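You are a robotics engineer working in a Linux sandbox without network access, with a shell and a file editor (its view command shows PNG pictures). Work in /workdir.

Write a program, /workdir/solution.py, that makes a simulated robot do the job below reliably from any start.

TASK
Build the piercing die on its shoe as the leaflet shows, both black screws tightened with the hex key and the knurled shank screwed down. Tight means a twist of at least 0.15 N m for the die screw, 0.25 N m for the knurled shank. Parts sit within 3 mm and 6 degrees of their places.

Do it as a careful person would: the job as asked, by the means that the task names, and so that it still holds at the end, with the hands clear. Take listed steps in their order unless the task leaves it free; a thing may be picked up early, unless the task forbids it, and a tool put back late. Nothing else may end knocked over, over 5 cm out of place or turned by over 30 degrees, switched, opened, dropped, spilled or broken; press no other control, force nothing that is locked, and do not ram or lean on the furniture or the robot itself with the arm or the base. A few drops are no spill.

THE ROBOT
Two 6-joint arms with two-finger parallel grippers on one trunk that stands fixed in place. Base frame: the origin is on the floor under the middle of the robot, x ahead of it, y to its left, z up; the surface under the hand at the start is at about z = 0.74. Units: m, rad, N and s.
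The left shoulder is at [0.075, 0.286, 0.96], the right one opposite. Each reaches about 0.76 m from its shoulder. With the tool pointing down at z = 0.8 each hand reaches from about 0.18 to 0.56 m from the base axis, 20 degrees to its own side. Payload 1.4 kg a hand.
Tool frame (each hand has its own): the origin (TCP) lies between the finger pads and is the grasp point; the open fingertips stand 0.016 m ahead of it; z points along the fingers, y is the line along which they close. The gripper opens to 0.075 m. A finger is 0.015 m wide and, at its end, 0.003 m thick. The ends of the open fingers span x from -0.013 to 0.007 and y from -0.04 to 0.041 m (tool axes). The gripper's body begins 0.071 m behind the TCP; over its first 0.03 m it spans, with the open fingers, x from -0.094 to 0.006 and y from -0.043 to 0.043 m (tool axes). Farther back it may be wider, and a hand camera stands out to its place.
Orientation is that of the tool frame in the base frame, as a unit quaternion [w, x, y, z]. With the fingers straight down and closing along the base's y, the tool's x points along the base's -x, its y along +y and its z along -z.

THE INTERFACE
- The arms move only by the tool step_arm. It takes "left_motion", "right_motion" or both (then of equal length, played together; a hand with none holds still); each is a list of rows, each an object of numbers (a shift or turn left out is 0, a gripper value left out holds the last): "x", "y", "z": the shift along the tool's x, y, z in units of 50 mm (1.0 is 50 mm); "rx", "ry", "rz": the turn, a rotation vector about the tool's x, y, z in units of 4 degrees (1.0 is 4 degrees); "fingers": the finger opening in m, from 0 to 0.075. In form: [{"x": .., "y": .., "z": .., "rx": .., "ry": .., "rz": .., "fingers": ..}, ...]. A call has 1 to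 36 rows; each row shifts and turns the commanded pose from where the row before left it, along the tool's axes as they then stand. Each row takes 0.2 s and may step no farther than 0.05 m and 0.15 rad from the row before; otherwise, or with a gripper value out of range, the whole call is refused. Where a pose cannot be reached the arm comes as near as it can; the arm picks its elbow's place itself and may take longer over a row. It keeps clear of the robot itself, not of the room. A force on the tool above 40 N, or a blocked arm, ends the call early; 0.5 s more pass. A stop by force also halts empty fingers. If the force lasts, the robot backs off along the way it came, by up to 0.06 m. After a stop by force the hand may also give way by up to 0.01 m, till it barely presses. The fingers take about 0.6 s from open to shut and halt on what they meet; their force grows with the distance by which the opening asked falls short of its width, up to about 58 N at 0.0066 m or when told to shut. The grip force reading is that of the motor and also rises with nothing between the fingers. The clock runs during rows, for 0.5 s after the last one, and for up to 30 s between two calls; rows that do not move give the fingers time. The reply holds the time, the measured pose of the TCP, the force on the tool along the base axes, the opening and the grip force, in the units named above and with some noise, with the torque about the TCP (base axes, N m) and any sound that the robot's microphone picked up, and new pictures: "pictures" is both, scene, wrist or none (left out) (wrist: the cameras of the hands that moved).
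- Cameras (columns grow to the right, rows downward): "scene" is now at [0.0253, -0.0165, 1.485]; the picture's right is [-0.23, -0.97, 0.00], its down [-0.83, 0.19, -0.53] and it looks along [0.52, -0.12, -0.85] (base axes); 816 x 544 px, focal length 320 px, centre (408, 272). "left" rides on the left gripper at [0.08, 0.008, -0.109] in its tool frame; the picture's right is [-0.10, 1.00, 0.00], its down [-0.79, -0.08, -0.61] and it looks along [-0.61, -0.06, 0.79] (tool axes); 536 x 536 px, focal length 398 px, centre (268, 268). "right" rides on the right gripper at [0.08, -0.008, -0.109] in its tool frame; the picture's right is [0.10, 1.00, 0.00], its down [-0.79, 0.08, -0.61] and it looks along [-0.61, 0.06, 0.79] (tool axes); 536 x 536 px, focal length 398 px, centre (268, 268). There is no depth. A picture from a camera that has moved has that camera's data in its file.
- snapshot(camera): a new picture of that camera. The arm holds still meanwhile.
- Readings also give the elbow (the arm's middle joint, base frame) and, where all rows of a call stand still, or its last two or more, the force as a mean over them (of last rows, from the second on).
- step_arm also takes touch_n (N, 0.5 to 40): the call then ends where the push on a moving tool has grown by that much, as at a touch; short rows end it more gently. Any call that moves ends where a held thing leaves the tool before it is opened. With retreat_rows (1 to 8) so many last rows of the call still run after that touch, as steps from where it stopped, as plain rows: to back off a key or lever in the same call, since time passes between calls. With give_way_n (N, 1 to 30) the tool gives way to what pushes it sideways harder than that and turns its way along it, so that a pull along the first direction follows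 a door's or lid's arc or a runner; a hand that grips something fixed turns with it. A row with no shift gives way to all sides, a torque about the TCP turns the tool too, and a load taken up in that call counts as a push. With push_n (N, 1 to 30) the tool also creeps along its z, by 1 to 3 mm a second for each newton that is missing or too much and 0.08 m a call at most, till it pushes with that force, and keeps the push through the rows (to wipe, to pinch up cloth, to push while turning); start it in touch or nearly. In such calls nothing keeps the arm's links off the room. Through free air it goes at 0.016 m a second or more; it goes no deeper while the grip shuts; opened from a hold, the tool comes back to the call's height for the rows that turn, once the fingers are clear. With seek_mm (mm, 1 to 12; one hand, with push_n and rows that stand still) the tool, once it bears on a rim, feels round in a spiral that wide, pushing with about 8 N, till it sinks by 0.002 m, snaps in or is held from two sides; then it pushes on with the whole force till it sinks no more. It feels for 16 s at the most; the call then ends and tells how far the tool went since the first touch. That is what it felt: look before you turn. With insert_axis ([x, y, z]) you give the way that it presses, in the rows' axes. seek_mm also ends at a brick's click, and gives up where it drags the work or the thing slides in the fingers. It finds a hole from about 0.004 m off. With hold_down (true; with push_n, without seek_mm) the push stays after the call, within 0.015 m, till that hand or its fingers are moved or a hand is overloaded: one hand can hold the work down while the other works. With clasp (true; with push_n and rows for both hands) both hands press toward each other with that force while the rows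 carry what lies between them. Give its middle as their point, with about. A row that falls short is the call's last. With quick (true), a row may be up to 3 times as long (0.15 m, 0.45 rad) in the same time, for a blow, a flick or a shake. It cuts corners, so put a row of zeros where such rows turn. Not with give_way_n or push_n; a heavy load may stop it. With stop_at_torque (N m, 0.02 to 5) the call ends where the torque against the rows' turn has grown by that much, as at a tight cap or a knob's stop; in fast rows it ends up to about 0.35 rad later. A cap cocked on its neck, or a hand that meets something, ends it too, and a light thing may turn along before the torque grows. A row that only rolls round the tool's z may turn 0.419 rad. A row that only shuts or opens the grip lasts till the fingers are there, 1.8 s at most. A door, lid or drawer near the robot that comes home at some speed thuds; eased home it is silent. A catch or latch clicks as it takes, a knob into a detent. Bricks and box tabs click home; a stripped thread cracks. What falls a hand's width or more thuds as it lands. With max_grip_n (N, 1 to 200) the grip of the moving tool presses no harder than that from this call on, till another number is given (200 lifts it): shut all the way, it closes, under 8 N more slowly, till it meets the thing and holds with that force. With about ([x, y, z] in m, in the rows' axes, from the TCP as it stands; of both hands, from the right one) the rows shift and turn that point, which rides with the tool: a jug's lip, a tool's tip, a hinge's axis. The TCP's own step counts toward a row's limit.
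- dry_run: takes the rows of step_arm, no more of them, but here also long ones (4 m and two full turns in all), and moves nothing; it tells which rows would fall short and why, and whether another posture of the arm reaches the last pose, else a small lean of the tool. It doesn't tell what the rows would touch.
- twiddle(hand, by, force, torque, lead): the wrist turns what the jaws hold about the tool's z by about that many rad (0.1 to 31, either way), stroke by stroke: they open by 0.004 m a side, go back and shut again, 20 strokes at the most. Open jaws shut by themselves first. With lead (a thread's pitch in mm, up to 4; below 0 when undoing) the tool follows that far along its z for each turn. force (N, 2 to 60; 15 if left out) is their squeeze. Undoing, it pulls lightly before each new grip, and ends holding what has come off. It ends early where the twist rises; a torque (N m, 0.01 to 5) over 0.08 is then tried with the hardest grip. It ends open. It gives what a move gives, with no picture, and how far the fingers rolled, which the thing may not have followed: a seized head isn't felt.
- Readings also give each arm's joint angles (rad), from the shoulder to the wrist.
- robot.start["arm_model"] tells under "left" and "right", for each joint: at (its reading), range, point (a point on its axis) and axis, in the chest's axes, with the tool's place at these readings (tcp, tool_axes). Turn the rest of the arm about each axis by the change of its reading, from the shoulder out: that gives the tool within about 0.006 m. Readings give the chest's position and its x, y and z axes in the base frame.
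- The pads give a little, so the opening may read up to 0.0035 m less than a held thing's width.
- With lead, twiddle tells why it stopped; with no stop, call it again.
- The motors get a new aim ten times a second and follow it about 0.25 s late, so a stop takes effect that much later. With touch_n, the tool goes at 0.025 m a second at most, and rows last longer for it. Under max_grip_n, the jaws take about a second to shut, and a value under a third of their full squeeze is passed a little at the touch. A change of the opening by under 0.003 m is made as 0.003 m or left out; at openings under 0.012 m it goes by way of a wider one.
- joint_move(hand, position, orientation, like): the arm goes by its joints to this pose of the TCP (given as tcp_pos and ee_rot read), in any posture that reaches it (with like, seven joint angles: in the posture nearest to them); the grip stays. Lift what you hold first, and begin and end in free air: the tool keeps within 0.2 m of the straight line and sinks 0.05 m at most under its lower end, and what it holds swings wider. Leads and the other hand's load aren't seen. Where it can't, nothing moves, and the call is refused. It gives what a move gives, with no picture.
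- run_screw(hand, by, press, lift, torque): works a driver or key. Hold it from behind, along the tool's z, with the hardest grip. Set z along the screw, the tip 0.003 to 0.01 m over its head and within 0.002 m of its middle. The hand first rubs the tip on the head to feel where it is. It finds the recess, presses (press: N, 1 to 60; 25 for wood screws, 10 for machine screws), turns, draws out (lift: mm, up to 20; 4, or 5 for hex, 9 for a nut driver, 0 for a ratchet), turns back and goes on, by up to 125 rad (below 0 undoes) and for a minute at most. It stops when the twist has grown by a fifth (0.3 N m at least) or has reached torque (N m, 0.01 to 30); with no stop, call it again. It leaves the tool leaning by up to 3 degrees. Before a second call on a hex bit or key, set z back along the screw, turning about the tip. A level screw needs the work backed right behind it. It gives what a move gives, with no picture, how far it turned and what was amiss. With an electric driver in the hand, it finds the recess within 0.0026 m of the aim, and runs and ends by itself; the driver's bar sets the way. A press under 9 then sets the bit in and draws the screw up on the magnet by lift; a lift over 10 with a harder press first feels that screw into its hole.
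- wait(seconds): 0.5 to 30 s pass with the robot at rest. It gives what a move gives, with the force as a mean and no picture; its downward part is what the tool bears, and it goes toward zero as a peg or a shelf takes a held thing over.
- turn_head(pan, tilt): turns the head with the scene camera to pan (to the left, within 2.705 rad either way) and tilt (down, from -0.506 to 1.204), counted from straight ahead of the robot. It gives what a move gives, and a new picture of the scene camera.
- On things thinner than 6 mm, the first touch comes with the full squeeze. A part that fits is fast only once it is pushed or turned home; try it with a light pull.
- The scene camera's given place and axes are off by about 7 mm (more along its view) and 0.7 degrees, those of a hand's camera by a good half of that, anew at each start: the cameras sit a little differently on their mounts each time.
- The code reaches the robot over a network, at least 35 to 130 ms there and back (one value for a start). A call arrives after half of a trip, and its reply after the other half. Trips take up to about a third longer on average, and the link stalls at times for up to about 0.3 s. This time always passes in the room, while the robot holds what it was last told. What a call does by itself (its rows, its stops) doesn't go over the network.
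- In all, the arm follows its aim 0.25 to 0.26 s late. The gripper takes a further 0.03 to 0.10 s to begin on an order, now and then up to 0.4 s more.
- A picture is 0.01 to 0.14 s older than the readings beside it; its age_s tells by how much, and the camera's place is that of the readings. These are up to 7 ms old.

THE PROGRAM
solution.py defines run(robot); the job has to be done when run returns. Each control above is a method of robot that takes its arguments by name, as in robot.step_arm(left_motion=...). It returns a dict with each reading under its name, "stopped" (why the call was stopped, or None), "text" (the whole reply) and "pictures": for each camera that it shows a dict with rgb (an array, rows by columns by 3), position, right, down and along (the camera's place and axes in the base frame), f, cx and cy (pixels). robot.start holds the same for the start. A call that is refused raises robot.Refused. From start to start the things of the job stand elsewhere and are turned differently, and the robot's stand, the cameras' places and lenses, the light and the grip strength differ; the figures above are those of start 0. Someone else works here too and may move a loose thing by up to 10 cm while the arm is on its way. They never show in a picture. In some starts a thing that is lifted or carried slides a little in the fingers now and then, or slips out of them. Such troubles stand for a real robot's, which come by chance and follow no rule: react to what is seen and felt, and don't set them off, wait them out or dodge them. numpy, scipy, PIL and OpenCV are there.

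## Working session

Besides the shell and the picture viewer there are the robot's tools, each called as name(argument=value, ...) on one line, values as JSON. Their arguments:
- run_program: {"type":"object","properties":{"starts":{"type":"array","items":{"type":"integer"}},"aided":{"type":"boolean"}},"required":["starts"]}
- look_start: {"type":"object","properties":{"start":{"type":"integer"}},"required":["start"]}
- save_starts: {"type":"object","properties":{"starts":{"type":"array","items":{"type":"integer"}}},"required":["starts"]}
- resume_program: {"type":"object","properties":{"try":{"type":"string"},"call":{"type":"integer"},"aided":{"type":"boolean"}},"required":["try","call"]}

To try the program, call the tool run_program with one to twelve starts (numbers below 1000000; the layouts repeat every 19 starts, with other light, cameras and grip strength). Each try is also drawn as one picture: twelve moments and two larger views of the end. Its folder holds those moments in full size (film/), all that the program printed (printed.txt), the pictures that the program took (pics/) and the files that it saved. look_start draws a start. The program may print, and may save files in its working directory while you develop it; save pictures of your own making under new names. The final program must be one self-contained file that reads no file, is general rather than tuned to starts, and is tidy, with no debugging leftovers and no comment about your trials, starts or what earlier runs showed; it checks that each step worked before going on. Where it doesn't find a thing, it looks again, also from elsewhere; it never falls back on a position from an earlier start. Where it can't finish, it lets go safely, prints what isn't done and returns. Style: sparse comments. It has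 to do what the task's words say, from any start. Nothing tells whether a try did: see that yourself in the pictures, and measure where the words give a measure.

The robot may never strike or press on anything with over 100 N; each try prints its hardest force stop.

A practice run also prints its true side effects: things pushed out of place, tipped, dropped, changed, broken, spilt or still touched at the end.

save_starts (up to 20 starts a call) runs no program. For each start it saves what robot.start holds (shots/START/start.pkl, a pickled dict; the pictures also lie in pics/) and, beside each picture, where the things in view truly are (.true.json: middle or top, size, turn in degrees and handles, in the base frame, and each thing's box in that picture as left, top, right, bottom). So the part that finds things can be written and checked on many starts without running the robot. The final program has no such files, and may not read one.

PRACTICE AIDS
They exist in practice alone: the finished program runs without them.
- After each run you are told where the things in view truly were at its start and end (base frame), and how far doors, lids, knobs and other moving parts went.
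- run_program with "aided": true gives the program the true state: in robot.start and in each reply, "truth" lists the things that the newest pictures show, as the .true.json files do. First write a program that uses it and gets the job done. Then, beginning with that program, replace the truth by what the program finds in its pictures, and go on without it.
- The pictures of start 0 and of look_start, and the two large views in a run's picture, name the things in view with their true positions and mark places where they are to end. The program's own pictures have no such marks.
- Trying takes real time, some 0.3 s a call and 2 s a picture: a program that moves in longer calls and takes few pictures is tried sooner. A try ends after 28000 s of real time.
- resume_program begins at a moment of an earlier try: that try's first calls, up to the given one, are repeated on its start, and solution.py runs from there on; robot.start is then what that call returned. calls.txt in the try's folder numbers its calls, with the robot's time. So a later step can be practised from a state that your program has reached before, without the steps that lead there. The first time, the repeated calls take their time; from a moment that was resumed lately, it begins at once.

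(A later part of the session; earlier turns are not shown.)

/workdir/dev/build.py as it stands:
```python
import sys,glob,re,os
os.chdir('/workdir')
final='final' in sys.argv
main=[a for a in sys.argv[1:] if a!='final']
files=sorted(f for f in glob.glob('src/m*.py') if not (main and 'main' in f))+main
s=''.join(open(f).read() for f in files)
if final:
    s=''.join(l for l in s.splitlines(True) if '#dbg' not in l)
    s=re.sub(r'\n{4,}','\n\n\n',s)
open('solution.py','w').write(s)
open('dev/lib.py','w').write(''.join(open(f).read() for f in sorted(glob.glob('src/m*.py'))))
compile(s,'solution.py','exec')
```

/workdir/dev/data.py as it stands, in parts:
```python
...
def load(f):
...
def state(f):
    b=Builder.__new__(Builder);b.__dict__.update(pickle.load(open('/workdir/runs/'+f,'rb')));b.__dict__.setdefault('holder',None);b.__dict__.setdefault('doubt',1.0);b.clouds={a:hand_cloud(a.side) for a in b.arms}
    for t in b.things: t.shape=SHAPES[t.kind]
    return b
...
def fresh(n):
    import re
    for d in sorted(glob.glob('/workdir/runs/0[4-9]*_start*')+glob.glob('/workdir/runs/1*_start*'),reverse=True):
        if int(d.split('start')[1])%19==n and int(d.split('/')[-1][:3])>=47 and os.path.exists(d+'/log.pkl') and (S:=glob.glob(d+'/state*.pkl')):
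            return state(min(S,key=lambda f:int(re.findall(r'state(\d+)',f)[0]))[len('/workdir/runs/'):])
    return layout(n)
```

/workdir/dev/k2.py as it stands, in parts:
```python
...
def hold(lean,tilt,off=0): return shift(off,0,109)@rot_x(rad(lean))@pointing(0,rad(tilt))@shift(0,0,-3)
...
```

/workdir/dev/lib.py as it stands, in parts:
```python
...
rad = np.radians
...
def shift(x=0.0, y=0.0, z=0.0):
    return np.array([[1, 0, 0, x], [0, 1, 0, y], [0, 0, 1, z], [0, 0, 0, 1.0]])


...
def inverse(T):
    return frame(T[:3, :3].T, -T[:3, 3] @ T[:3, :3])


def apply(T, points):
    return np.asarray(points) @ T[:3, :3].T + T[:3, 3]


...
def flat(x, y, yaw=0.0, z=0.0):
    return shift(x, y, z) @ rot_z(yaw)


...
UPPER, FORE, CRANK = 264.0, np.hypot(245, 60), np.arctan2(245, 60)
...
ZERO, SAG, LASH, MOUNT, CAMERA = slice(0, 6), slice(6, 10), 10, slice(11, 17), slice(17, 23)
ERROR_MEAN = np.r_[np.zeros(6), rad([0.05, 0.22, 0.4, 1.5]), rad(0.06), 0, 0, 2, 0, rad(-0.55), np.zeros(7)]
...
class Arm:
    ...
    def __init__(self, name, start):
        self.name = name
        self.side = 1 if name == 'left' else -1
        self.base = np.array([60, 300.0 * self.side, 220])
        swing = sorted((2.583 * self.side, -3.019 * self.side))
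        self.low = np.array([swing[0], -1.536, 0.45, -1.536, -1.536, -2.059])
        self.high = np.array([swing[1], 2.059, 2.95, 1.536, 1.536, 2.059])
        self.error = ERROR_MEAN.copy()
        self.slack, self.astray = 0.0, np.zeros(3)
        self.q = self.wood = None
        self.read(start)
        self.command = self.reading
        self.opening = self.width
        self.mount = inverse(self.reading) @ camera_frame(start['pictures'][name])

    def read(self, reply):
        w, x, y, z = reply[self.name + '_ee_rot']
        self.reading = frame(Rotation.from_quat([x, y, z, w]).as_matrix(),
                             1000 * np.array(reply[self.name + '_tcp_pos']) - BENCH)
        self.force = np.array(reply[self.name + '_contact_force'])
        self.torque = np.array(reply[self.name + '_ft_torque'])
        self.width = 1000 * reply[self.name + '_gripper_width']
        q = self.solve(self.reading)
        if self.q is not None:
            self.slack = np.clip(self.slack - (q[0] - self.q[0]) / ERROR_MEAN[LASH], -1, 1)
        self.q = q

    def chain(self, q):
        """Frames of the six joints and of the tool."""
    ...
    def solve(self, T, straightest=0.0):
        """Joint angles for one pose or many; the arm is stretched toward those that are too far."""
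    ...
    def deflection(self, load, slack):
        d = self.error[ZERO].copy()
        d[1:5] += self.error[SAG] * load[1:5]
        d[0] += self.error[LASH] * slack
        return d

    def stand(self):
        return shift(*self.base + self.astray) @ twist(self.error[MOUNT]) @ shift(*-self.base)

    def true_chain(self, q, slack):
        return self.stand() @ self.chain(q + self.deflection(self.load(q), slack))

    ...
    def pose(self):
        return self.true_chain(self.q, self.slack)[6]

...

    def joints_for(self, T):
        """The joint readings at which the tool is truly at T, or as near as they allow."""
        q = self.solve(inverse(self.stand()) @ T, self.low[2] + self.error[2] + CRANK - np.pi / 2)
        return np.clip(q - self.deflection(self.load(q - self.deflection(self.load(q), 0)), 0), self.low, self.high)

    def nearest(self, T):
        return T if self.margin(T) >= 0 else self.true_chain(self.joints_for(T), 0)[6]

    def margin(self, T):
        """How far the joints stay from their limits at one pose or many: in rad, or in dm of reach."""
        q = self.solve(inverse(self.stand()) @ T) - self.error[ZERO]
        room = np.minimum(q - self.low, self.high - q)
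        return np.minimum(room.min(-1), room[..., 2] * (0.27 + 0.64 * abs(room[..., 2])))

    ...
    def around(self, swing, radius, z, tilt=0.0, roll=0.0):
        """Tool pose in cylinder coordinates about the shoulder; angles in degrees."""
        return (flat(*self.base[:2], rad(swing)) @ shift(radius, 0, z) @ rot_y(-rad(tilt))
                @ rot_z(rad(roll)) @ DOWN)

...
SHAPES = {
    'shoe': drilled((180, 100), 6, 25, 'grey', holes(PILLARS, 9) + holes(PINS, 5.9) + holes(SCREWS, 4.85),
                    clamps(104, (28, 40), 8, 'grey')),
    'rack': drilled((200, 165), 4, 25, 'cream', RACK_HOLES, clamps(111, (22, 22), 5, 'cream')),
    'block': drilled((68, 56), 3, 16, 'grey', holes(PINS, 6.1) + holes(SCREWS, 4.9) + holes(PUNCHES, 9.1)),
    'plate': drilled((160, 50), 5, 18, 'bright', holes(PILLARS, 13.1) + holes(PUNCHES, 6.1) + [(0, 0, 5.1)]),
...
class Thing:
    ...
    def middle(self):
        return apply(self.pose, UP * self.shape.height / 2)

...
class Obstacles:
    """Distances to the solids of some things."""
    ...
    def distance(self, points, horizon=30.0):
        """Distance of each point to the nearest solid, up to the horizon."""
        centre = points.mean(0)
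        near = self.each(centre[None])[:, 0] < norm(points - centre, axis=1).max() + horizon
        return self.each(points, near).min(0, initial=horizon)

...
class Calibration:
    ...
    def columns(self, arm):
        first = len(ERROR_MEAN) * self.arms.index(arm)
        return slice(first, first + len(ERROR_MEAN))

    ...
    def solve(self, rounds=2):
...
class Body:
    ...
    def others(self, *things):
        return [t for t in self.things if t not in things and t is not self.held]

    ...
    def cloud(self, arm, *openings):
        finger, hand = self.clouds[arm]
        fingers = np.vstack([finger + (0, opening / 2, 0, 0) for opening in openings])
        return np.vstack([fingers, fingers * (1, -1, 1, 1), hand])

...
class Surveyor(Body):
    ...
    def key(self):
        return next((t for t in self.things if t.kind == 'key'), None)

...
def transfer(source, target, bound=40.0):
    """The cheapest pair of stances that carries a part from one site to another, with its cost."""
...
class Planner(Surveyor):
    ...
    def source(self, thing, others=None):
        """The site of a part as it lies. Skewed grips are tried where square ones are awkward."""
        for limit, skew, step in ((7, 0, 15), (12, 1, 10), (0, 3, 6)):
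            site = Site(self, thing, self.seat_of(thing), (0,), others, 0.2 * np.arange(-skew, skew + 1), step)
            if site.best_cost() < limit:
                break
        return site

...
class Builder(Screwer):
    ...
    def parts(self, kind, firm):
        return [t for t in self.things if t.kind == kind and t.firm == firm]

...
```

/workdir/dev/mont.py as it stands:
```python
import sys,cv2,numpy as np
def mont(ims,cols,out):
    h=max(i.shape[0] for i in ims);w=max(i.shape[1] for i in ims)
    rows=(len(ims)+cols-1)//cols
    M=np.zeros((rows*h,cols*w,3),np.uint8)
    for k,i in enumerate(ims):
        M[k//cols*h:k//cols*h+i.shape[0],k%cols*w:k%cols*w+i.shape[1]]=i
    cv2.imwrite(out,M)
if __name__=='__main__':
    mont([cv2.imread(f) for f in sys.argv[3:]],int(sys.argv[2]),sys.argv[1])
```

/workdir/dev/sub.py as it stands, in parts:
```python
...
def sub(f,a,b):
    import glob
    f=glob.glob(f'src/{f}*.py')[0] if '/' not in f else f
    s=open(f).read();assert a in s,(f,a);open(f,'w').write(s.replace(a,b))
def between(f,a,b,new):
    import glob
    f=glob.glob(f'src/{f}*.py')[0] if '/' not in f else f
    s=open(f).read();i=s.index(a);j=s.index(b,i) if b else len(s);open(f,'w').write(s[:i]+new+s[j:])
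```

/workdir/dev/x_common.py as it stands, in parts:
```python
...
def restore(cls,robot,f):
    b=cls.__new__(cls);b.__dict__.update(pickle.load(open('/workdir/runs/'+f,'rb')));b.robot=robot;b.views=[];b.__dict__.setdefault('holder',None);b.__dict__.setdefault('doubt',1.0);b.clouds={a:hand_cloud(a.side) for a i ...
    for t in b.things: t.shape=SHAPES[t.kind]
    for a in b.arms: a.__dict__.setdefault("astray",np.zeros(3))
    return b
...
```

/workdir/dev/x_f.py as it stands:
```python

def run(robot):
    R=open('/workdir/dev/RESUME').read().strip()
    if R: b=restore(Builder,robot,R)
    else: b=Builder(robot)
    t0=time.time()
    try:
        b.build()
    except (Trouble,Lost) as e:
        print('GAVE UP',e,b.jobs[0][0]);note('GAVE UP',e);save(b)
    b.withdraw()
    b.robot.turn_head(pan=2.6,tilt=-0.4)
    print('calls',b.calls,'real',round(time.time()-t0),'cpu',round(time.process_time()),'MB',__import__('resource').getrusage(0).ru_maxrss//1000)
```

```bash
cd /workdir && cat src/m4b_calib.py; cat dev/sub.py; sed -n 40,60p dev/data.py; cat dev/p3.py; cat src/m2_view.py | head -50
```

```text
# ---------------------------------------------------------------- calibration

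FINGERTIPS = np.array([(6.0, -39.0, 16.0), (6.0, 39.0, 16.0)])


def find_fingertips(views):
    """Pixels of the open fingertips: the tops of the two shapes that are dark in every view."""
    arm = views[0].arm
    grey = np.percentile([cv2.cvtColor(view.rgb, cv2.COLOR_RGB2GRAY) for view in views], 80, axis=0)
    tips = []
    for column, row in views[0].pixels(apply(inverse(arm.mount), FINGERTIPS)).astype(int):
        patch = cv2.resize(grey[row - 45:row + 60, column - 50:column + 50].astype(np.float32), None, fx=4, fy=4)
        dark = (patch < (np.percentile(patch, 3) + np.median(patch[:120])) / 2).astype(np.uint8)
        _, labels = cv2.connectedComponents(dark)
        if not labels[-1].any():
            return None
        rows, columns = np.nonzero(labels == np.bincount(labels[-1])[1:].argmax() + 1)
        top = rows.min()
        tips.append((column - 50.4 + columns[rows < top + 12].mean() / 4, row - 45.4 + top / 4))
    return np.array(tips)


class Calibration:
    """Fits the arms' errors and the places of the fixed things to all sightings of them."""

    def __init__(self, arms, fixtures):
        self.arms, self.fixtures = arms, fixtures
        self.sightings, self.tips = [], []
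        self.spread = np.r_[ERROR_SPREAD, ERROR_SPREAD, [30, 30, 0.1] * len(fixtures)]
        self.covariance = np.diag(self.spread ** 2)

    def columns(self, arm):
        first = len(ERROR_MEAN) * self.arms.index(arm)
        return slice(first, first + len(ERROR_MEAN))

    def jacobian(self, arm, q, slack, thing, seen):
        camera, by_error = arm.camera_jacobian(q, slack)
        J = np.zeros((6, len(self.spread)))
        J[:, self.columns(arm)] = adjoint(inverse(seen)) @ by_error
        first = 2 * len(ERROR_MEAN) + 3 * self.fixtures.index(thing)
        J[[0, 1, 5], range(first, first + 3)] = -1
        return untwist(inverse(thing.pose) @ camera @ seen), J

    def doubt(self, view, thing):
        """How many pixels the thing may lie from where it is expected."""
        seen = inverse(view.pose) @ thing.pose
        J = self.jacobian(view.arm, view.q, view.slack, thing, seen)[1][:3]
        return int(np.clip(3 * np.sqrt(np.trace(J @ self.covariance @ J.T)) * view.f / norm(seen[:3, 3]) + 4, 5, 60))

    def gain(self, arm, thing, q, seen, known):
        """What a sighting would teach. The first ones are to be plain and near."""
        distance = norm(seen[:3, 3])
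        if known < 2:
            return -abs(distance - 300) - 200 * abs(q[4:]).sum() + 200 * abs(seen[2, 2])
        J = self.jacobian(arm, q, 0, thing, seen)[1] / np.diag(loose(1.0, 0.003))[:, None] * 250 / distance
        return np.linalg.slogdet(np.eye(6) + J @ self.covariance @ J.T)[1]

    def add(self, view, thing, others):
        """Looks for a fixed thing in a view. Returns its pose as that view has it, or None."""
        fit = register(view, thing, others, self.doubt(view, thing))
        note('  sight', view.arm.name, thing.kind, self.doubt(view, thing), fit.count, fit.share, untwist(inverse(thing.pose) @ fit.pose) * [1, 1, 1, 57, 57, 57])  #dbg
        if fit.count < 70 or fit.share < 0.55:
            return None
        seen = inverse(view.pose) @ fit.pose
        unmodelled = adjoint(inverse(seen)) @ loose(0.35, rad(0.08))
        noise = np.linalg.inv(fit.information / 4 + np.diag([1e-3] * 3 + [10] * 3)) + unmodelled @ unmodelled.T
        self.sightings.append((view.arm, view.q, view.slack, thing, seen, np.linalg.inv(noise)))
        return fit.pose

    def solve(self, rounds=2):
        for _ in range(rounds):
            H = np.diag(self.spread ** -2.0)
            g = np.r_[np.concatenate([arm.error - ERROR_MEAN for arm in self.arms]),
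                      np.zeros(3 * len(self.fixtures))] / self.spread ** 2
            self.residuals = []  #dbg
            for index, (*sighting, weight) in enumerate(self.sightings):
                r, J = self.jacobian(*sighting)
                self.residuals.append(np.r_[r * [1, 1, 1, 57, 57, 57], r @ weight @ r])  #dbg
                weight = weight / (1 + r @ weight @ r / (25 if len(self.sightings) > 12 else 2500))
                H += J.T @ weight @ J
                g += J.T @ weight @ r
            for view, pixels in self.tips:
                def miss(change):
                    return (view.pixels(apply(inverse(view.arm.eye @ twist(change)), FINGERTIPS)) - pixels).ravel()
                r = miss(np.zeros(6))
                J = np.zeros((4, len(g)))
                J[:, self.columns(view.arm)][:, CAMERA] = np.array([miss(e * 1e-4) - r for e in np.eye(6)]).T * 1e4
                H += J.T @ J / 0.7 ** 2
                g += J.T @ r / 0.7 ** 2
            self.covariance = np.linalg.inv(H)
            step = -self.covariance @ g
            for arm in self.arms:
                arm.error += step[self.columns(arm)]
            for thing, change in zip(self.fixtures, step[2 * len(ERROR_MEAN):].reshape(-1, 3)):
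                thing.pose = thing.pose @ flat(*change)
import os
os.chdir('/workdir')
def sub(f,a,b):
    import glob
    f=glob.glob(f'src/{f}*.py')[0] if '/' not in f else f
    s=open(f).read();assert a in s,(f,a);open(f,'w').write(s.replace(a,b))
def between(f,a,b,new):
    import glob
    f=glob.glob(f'src/{f}*.py')[0] if '/' not in f else f
    s=open(f).read();i=s.index(a);j=s.index(b,i) if b else len(s);open(f,'w').write(s[:i]+new+s[j:])
    b=Builder.__new__(Builder);b.__dict__.update(pickle.load(open('/workdir/runs/'+f,'rb')));b.__dict__.setdefault('holder',None);b.__dict__.setdefault('doubt',1.0);b.clouds={a:hand_cloud(a.side) for a in b.arms}
    for t in b.things: t.shape=SHAPES[t.kind]
    return b
def tilt_of(h): return round(np.degrees(np.arctan2(h.pose[0,2],-h.pose[2,2])))
def layout_dir(n): return '019_start1' if n==1 else f'024_start{n}' if n in(0,3,4,6,7,8,9) else f'025_start{n}'
def layout(n):
    b=layout0(n)
    for t in b.things: t.shape=SHAPES[t.kind]
    r=Run(layout_dir(n));b.views=[r.view(l) for l in r.pics];b.locate_leaflet(b.views);b.truth=r.truth
    b.bench[b.bench[:,0]>b.bench[:,0].mean(),0]-=45
    return b
def layout0(n): return state(layout_dir(n)+'/'+sorted(glob.glob(f'/workdir/runs/{layout_dir(n)}/state*.pkl'))[0].split('/')[-1])
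exec('KIND='+open('/workdir/dev/x_common.py').read().split('KIND=')[1].split('def finish')[0])

def fresh(n):
    import re
    for d in sorted(glob.glob('/workdir/runs/0[4-9]*_start*')+glob.glob('/workdir/runs/1*_start*'),reverse=True):
        if int(d.split('start')[1])%19==n and int(d.split('/')[-1][:3])>=47 and os.path.exists(d+'/log.pkl') and (S:=glob.glob(d+'/state*.pkl')):
            return state(min(S,key=lambda f:int(re.findall(r'state(\d+)',f)[0]))[len('/workdir/runs/'):])
    return layout(n)
from data import *
import lib,sys
from multiprocessing import Pool
def job(n):
    b=fresh(n);out=[];t0=time.time();b.origin=None
    def carry(t,s,d):
        a=s.arm;c=s.hold.cost+s.cost+d.cost
        ms=[min(a.margin(x.tool),a.margin(shift(z=x.rise)@x.tool)) for x in(s,d)]
        if c>8 or min(ms)<.1 or not d.seat.hosts or b.rack in d.seat.hosts: out.append(f'{t.kind} {a.name[0]} c{c:.1f} a{tilt_of(s.hold)} m{ms[0]:.2f},{ms[1]:.2f}'+(f' VIA {d.seat.pose[2,2]:.1f}' if not d.seat.hosts else ' RACK' if b.rack in d.seat.hosts else ''))
        t.pose,t.seat=d.seat.pose,d.seat
    b.carry=carry;b.search=lambda *a:0
    b.fetch_early()
    for step in STEPS:
        for p in step[1]:
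            try: b.fit(step,p)
            except Trouble as e:
                out.append('!!'+str(e));t=Thing(step[0],b.seat(step,p).pose);t.firm=True;b.things.append(t)
    print(n,f'{time.time()-t0:.0f}s','; '.join(out),flush=True)
if __name__=='__main__':
    with Pool(2) as p: p.map(job,[int(a) for a in sys.argv[1:]] or range(19),1)


# ---------------------------------------------------------------- pictures

def camera_frame(picture):
    u, _, v = np.linalg.svd(np.c_[picture['right'], picture['down'], picture['along']])
    return frame(u @ v, 1000 * np.array(picture['position']) - BENCH)


def sample(image, pixels):
    """Bilinear look-up at an array of (column, row)."""
    points = np.asarray(pixels, np.float32).reshape(-1, 2)
    count = len(points)
    grid = np.zeros((-(-count // 1024) * 1024 or 1024, 2), np.float32)
    grid[:count] = points
    values = cv2.remap(image, grid.reshape(-1, 1024, 2), None, cv2.INTER_LINEAR)
    return values.reshape(len(grid), *image.shape[2:])[:count].reshape(*np.shape(pixels)[:-1], *image.shape[2:])


class View:
    """A picture with its camera's pose; that of a hand camera follows the arm's calibration."""
    play, carries, screens = np.zeros((3, 3)), None, ()

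    def __init__(self, picture, arm=None):
        self.rgb = np.ascontiguousarray(picture['rgb'])
        self.f = picture['f']
        self.centre = np.array([picture['cx'], picture['cy']]) - 0.5
        self.arm = arm
        self.pose = camera_frame(picture)
        if arm:
            self.q, self.slack, self.width = arm.q, arm.slack, arm.width
        self.update()

    def update(self):
        self.free = np.zeros(self.rgb.shape[:2], np.uint8)
        self.free[2:-2, 2:-2] = 1
        if self.arm:
            self.tool = self.arm.true_chain(self.q, self.slack)[6]
            self.pose = self.tool @ self.arm.eye
            for side in (-1, 1):
                slices = [[(x, side * (self.width / 2 + y), z) for x, y in ((7, 0), (7, thick), (low, 0))]
                          for z, low, thick in FINGER]
                for a, b in zip(slices, slices[1:]):
                    self.hide(apply(self.tool, a + b), 4)
            self.hide(apply(self.tool, list(product((7,), (-150, 150), (-54, -105)))), 4)

    def hide(self, points, border=2):
        local = apply(inverse(self.pose), points)
        if (local[:, 2] > 5).all():
            hull = cv2.convexHull(np.round(self.pixels(local)).astype(np.int32))
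```

```bash
cd /workdir && PYTHONPATH=dev python - <<'E'
from sub import *
sub('m1_',"""        self.error = ERROR_MEAN.copy()
        self.slack, self.astray = 0.0, np.zeros(3)
""","""        self.slack, self.astray = 0.0, np.zeros(3)
        self.set_error(ERROR_MEAN)
""")
sub('m1_',"""    def read(self, reply):
""","""    def set_error(self, error):
        \"\"\"Also ties the true poses to the arm's real footing, by taking the readings as right straight ahead.\"\"\"
        self.error, ahead = error, self.around(0, 360, 100)
        true = self.true_chain(self.solve(ahead), 0)[6]
        self.footing = flat(*ahead[:2, 3], -error[0]) @ shift(*-true[:2, 3])

    def read(self, reply):
""")
between('m1_',"    def joints_for(self, T):","    def nearest(",'''    def joints_for(self, T):
        """The joint readings at which the tool is truly at T, or as near as they and the real joints allow."""
        straightest = self.low[2] + CRANK - np.pi / 2
        real = self.chain(np.clip(self.solve(self.footing @ T, straightest), self.low, self.high))[6]
        q = self.solve(inverse(self.footing @ self.stand()) @ real, straightest + self.error[2])
        return np.clip(q - self.deflection(self.load(q - self.deflection(self.load(q), 0)), 0), self.low, self.high)

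''')
sub('m1_',"""        q = self.solve(inverse(self.stand()) @ T) - self.error[ZERO]
        room = np.minimum(q - self.low, self.high - q)
""","""        q = self.solve(np.array([inverse(self.stand()) @ T, self.footing @ T]))
        q[0] -= self.error[ZERO]
        room = np.minimum(q - self.low, self.high - q).min(0)
""")
sub('m4b_',"arm.error += step[self.columns(arm)]","arm.set_error(arm.error + step[self.columns(arm)])")
sub('dev/x_common.py','for a in b.arms: a.__dict__.setdefault("astray",np.zeros(3))','for a in b.arms: a.__dict__.setdefault("astray",np.zeros(3));a.set_error(a.error)')
sub('dev/data.py',"""    for t in b.things: t.shape=SHAPES[t.kind]
    return b
def tilt_of""","""    for t in b.things: t.shape=SHAPES[t.kind]
    for a in b.arms: a.set_error(a.error)
    return b
def tilt_of""")
E
python dev/build.py dev/x_common.py dev/x_f.py; cd dev; cat > e10.py <<'E'
from data import *
b=state('053_start12/state1875.pkl');a=b.arms[1];a.astray=np.zeros(3);a.set_error(a.error)
Q=[(15,51.4,39.7,79.9,0,0),(15,34.8,40.5,82.2,0,0),(15,40,50.6,82.6,0,0),(15,35.2,59.8,83.7,0,0),(15,20.1,70,85.2,0,0),(15,58.4,29.5,75.5,0,0),(15,39.6,30.8,79.4,0,0),(28,50.5,40.4,80.3,17.3,89),(28,59.4,28.4,74.9,17.4,89),(28,60.1,27.5,74.4,0,0),(28,57.4,26.8,72.8,0,0),(15,30,70,60,10,20)]
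for q in Q:
    T=a.true_chain(rad(q),0)[6];print(q,np.degrees(a.solve(a.footing@T)).round(1),a.margin(T).round(2),np.degrees(a.joints_for(T)).round(1))
E
export OMP_NUM_THREADS=1 OPENBLAS_NUM_THREADS=1; python e10.py; timeout 560 python p3.py 12 2 14 8 17 15
```

```text
(15, 51.4, 39.7, 79.9, 0, 0) [15.2 65.4 13.8 96.8 -1.4  2.8] -0.21 [15.  49.  44.5 74.8  0.  -0. ]
(15, 34.8, 40.5, 82.2, 0, 0) [15.3 44.2 24.7 93.6 -1.5  2.7] -0.1 [15.  34.6 40.9 76.8  0.  -0. ]
(15, 40, 50.6, 82.6, 0, 0) [15.2 47.4 38.5 92.2 -1.4  2.7] -0.07 [15.  40.  50.6 78.4  0.  -0. ]
(15, 35.2, 59.8, 83.7, 0, 0) [15.2 41.2 50.6 91.6 -1.4  2.7] -0.06 [15.  35.2 59.8 80.   0.  -0. ]
(15, 20.1, 70, 85.2, 0, 0) [15.3 24.8 63.9 91.3 -1.4  2.6] -0.06 [15.  20.1 70.  81.9  0.  -0. ]
(15, 58.4, 29.5, 75.5, 0, 0) [15.2 67.4 13.8 87.4 -1.4  2.8] -0.21 [15.  50.9 44.8 67.7  0.   0. ]
(15, 39.6, 30.8, 79.4, 0, 0) [15.3 49.6 13.8 91.6 -1.5  2.8] -0.21 [15.  34.6 40.9 74.2  0.   0. ]
(28, 50.5, 40.4, 80.3, 17.3, 89) [27.7 65.  13.8 97.6 15.6 92.2] -0.21 [28.  48.6 44.3 74.8 17.3 89. ]
(28, 59.4, 28.4, 74.9, 17.4, 89) [27.7 67.9 13.8 86.3 15.8 92.3] -0.21 [28.  51.4 44.8 66.5 17.4 89. ]
(28, 60.1, 27.5, 74.4, 0, 0) [27.7 68.2 13.8 85.3 -1.5  3.3] -0.21 [28.  51.7 44.7 65.6 -0.  -0. ]
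(28, 57.4, 26.8, 72.8, 0, 0) [27.8 65.2 13.8 83.3 -1.5  3.3] -0.21 [28.  48.9 44.2 63.9 -0.  -0. ]
(15, 30, 70, 60, 10, 20) [15.2 35.2 62.7 67.2  8.5 22.8] 0.36 [15. 30. 70. 60. 10. 20.]
12 82s screw l c5.6 a-40 m0.37,1.02 VIA 0.2; bush r c23.9 a32 m0.03,0.58; shank r c5.4 a-136 m0.11,0.72 VIA -0.3
2 151s screw l c3.6 a-96 m0.16,0.27 VIA 0.2
14 76s screw l c10.7 a-48 m0.07,0.28; screw l c4.7 a120 m0.24,0.35 VIA 0.2
8 59s shank l c3.5 a144 m0.28,0.76 VIA -0.3
17 70s screw l c8.7 a-40 m0.16,0.48
15 50s shank r c7.5 a152 m0.73,0.25 VIA -0.3; screw l c2.6 a88 m0.61,0.61 VIA 0.2
```

```bash
cd /workdir/dev && export OMP_NUM_THREADS=1 OPENBLAS_NUM_THREADS=1; cat map.py | head -30; python map.py 12; cat > e12.py <<'E'
from data import *
b=fresh(12)
t=min(b.parts('bush',False),key=lambda t:t.middle[1]);print(t.middle,t.pose[2,2],b.key.middle)
for name,oth in (('all',None),('nokey',b.others(t,b.key))):
    s=b.source(t,oth);c,st,_=transfer(s,s,90);a=st.arm
    print(name,c/2,st.cost,st.hold.cost,'tilt',tilt_of(st.hold),st.hold.pinch,st.hold.pose[:3,3],'skew',st.skew,'open',st.opening,st.hold.width,'rise',st.rise,'m',a.margin(st.tool),a.margin(shift(z=st.rise)@st.tool),np.degrees(a.joints_for(st.tool)).round())
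    cl=b.cloud(a,st.opening,st.hold.width)
    print([(o.kind,min((Obstacles([o]).distance(apply(shift(z=z)@st.tool,cl[:,:3]),99)-cl[:,3]).min() for z in np.linspace(0,st.rise,5)).round(1)) for o in (b.key,b.stand)])
E
python e12.py
```

```text
from data import *
import sys
ims=[]
for n in sys.argv[1:]:
    b=fresh(int(n)) if n.isdigit() else state(n)
    im=np.full((620,1250,3),255,np.uint8);y0=b.bench[:,1].max()+25
    px=lambda P:np.c_[y0-P[:,1],760-P[:,0]].astype(np.int32)
    cv2.polylines(im,[px(b.bench)],True,(0,100,200))
    for t in b.things:
        for s in t.shape.solids: cv2.polylines(im,[cv2.convexHull(px(apply(t.pose,s.vertices)))],True,(0,0,0) if t.firm else (200,0,0))
        cv2.putText(im,t.kind[:6],tuple(px(t.middle[None])[0].tolist()),0,.45,(0,0,255))
    for a in b.arms:
        for r in (485,670): cv2.circle(im,tuple(px(a.base[None])[0].tolist()),r,(0,180,0))
    cv2.putText(im,str(n),(5,20),0,.7,(0,0,0));ims.append(im)
cv2.imwrite('/workdir/v/a.png',np.vstack(ims))
[ 669.98 -504.3    13.5 ] 1.0 [ 595.05 -463.86   62.36]
all 20.785292473084247 19.51862580641758 2.533333333333333 tilt 32 (3, 0, 13) [-4.34  0.   34.61] skew 0.6000000000000001 open 44.0 30.0 rise 20.588900414719618 m 0.03669304242903996 0.03095055011630601 [-25.  73.  46.  15.  24. -31.]
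[('key', np.float64(2.4)), ('stand', np.float64(30.3))]
nokey 2.298222542601698 1.5204447648239197 1.5555555555555556 tilt 48 (1.5, 0, 11) [-7.17  0.   30.48] skew 0.0 open 44.0 30.0 rise 22.524846091836466 m 0.3325890253958265 0.32530806499839954 [-17.  63.  66.  -3.   4.   0.]
[('key', np.float64(-18.4)), ('stand', np.float64(26.7))]
```

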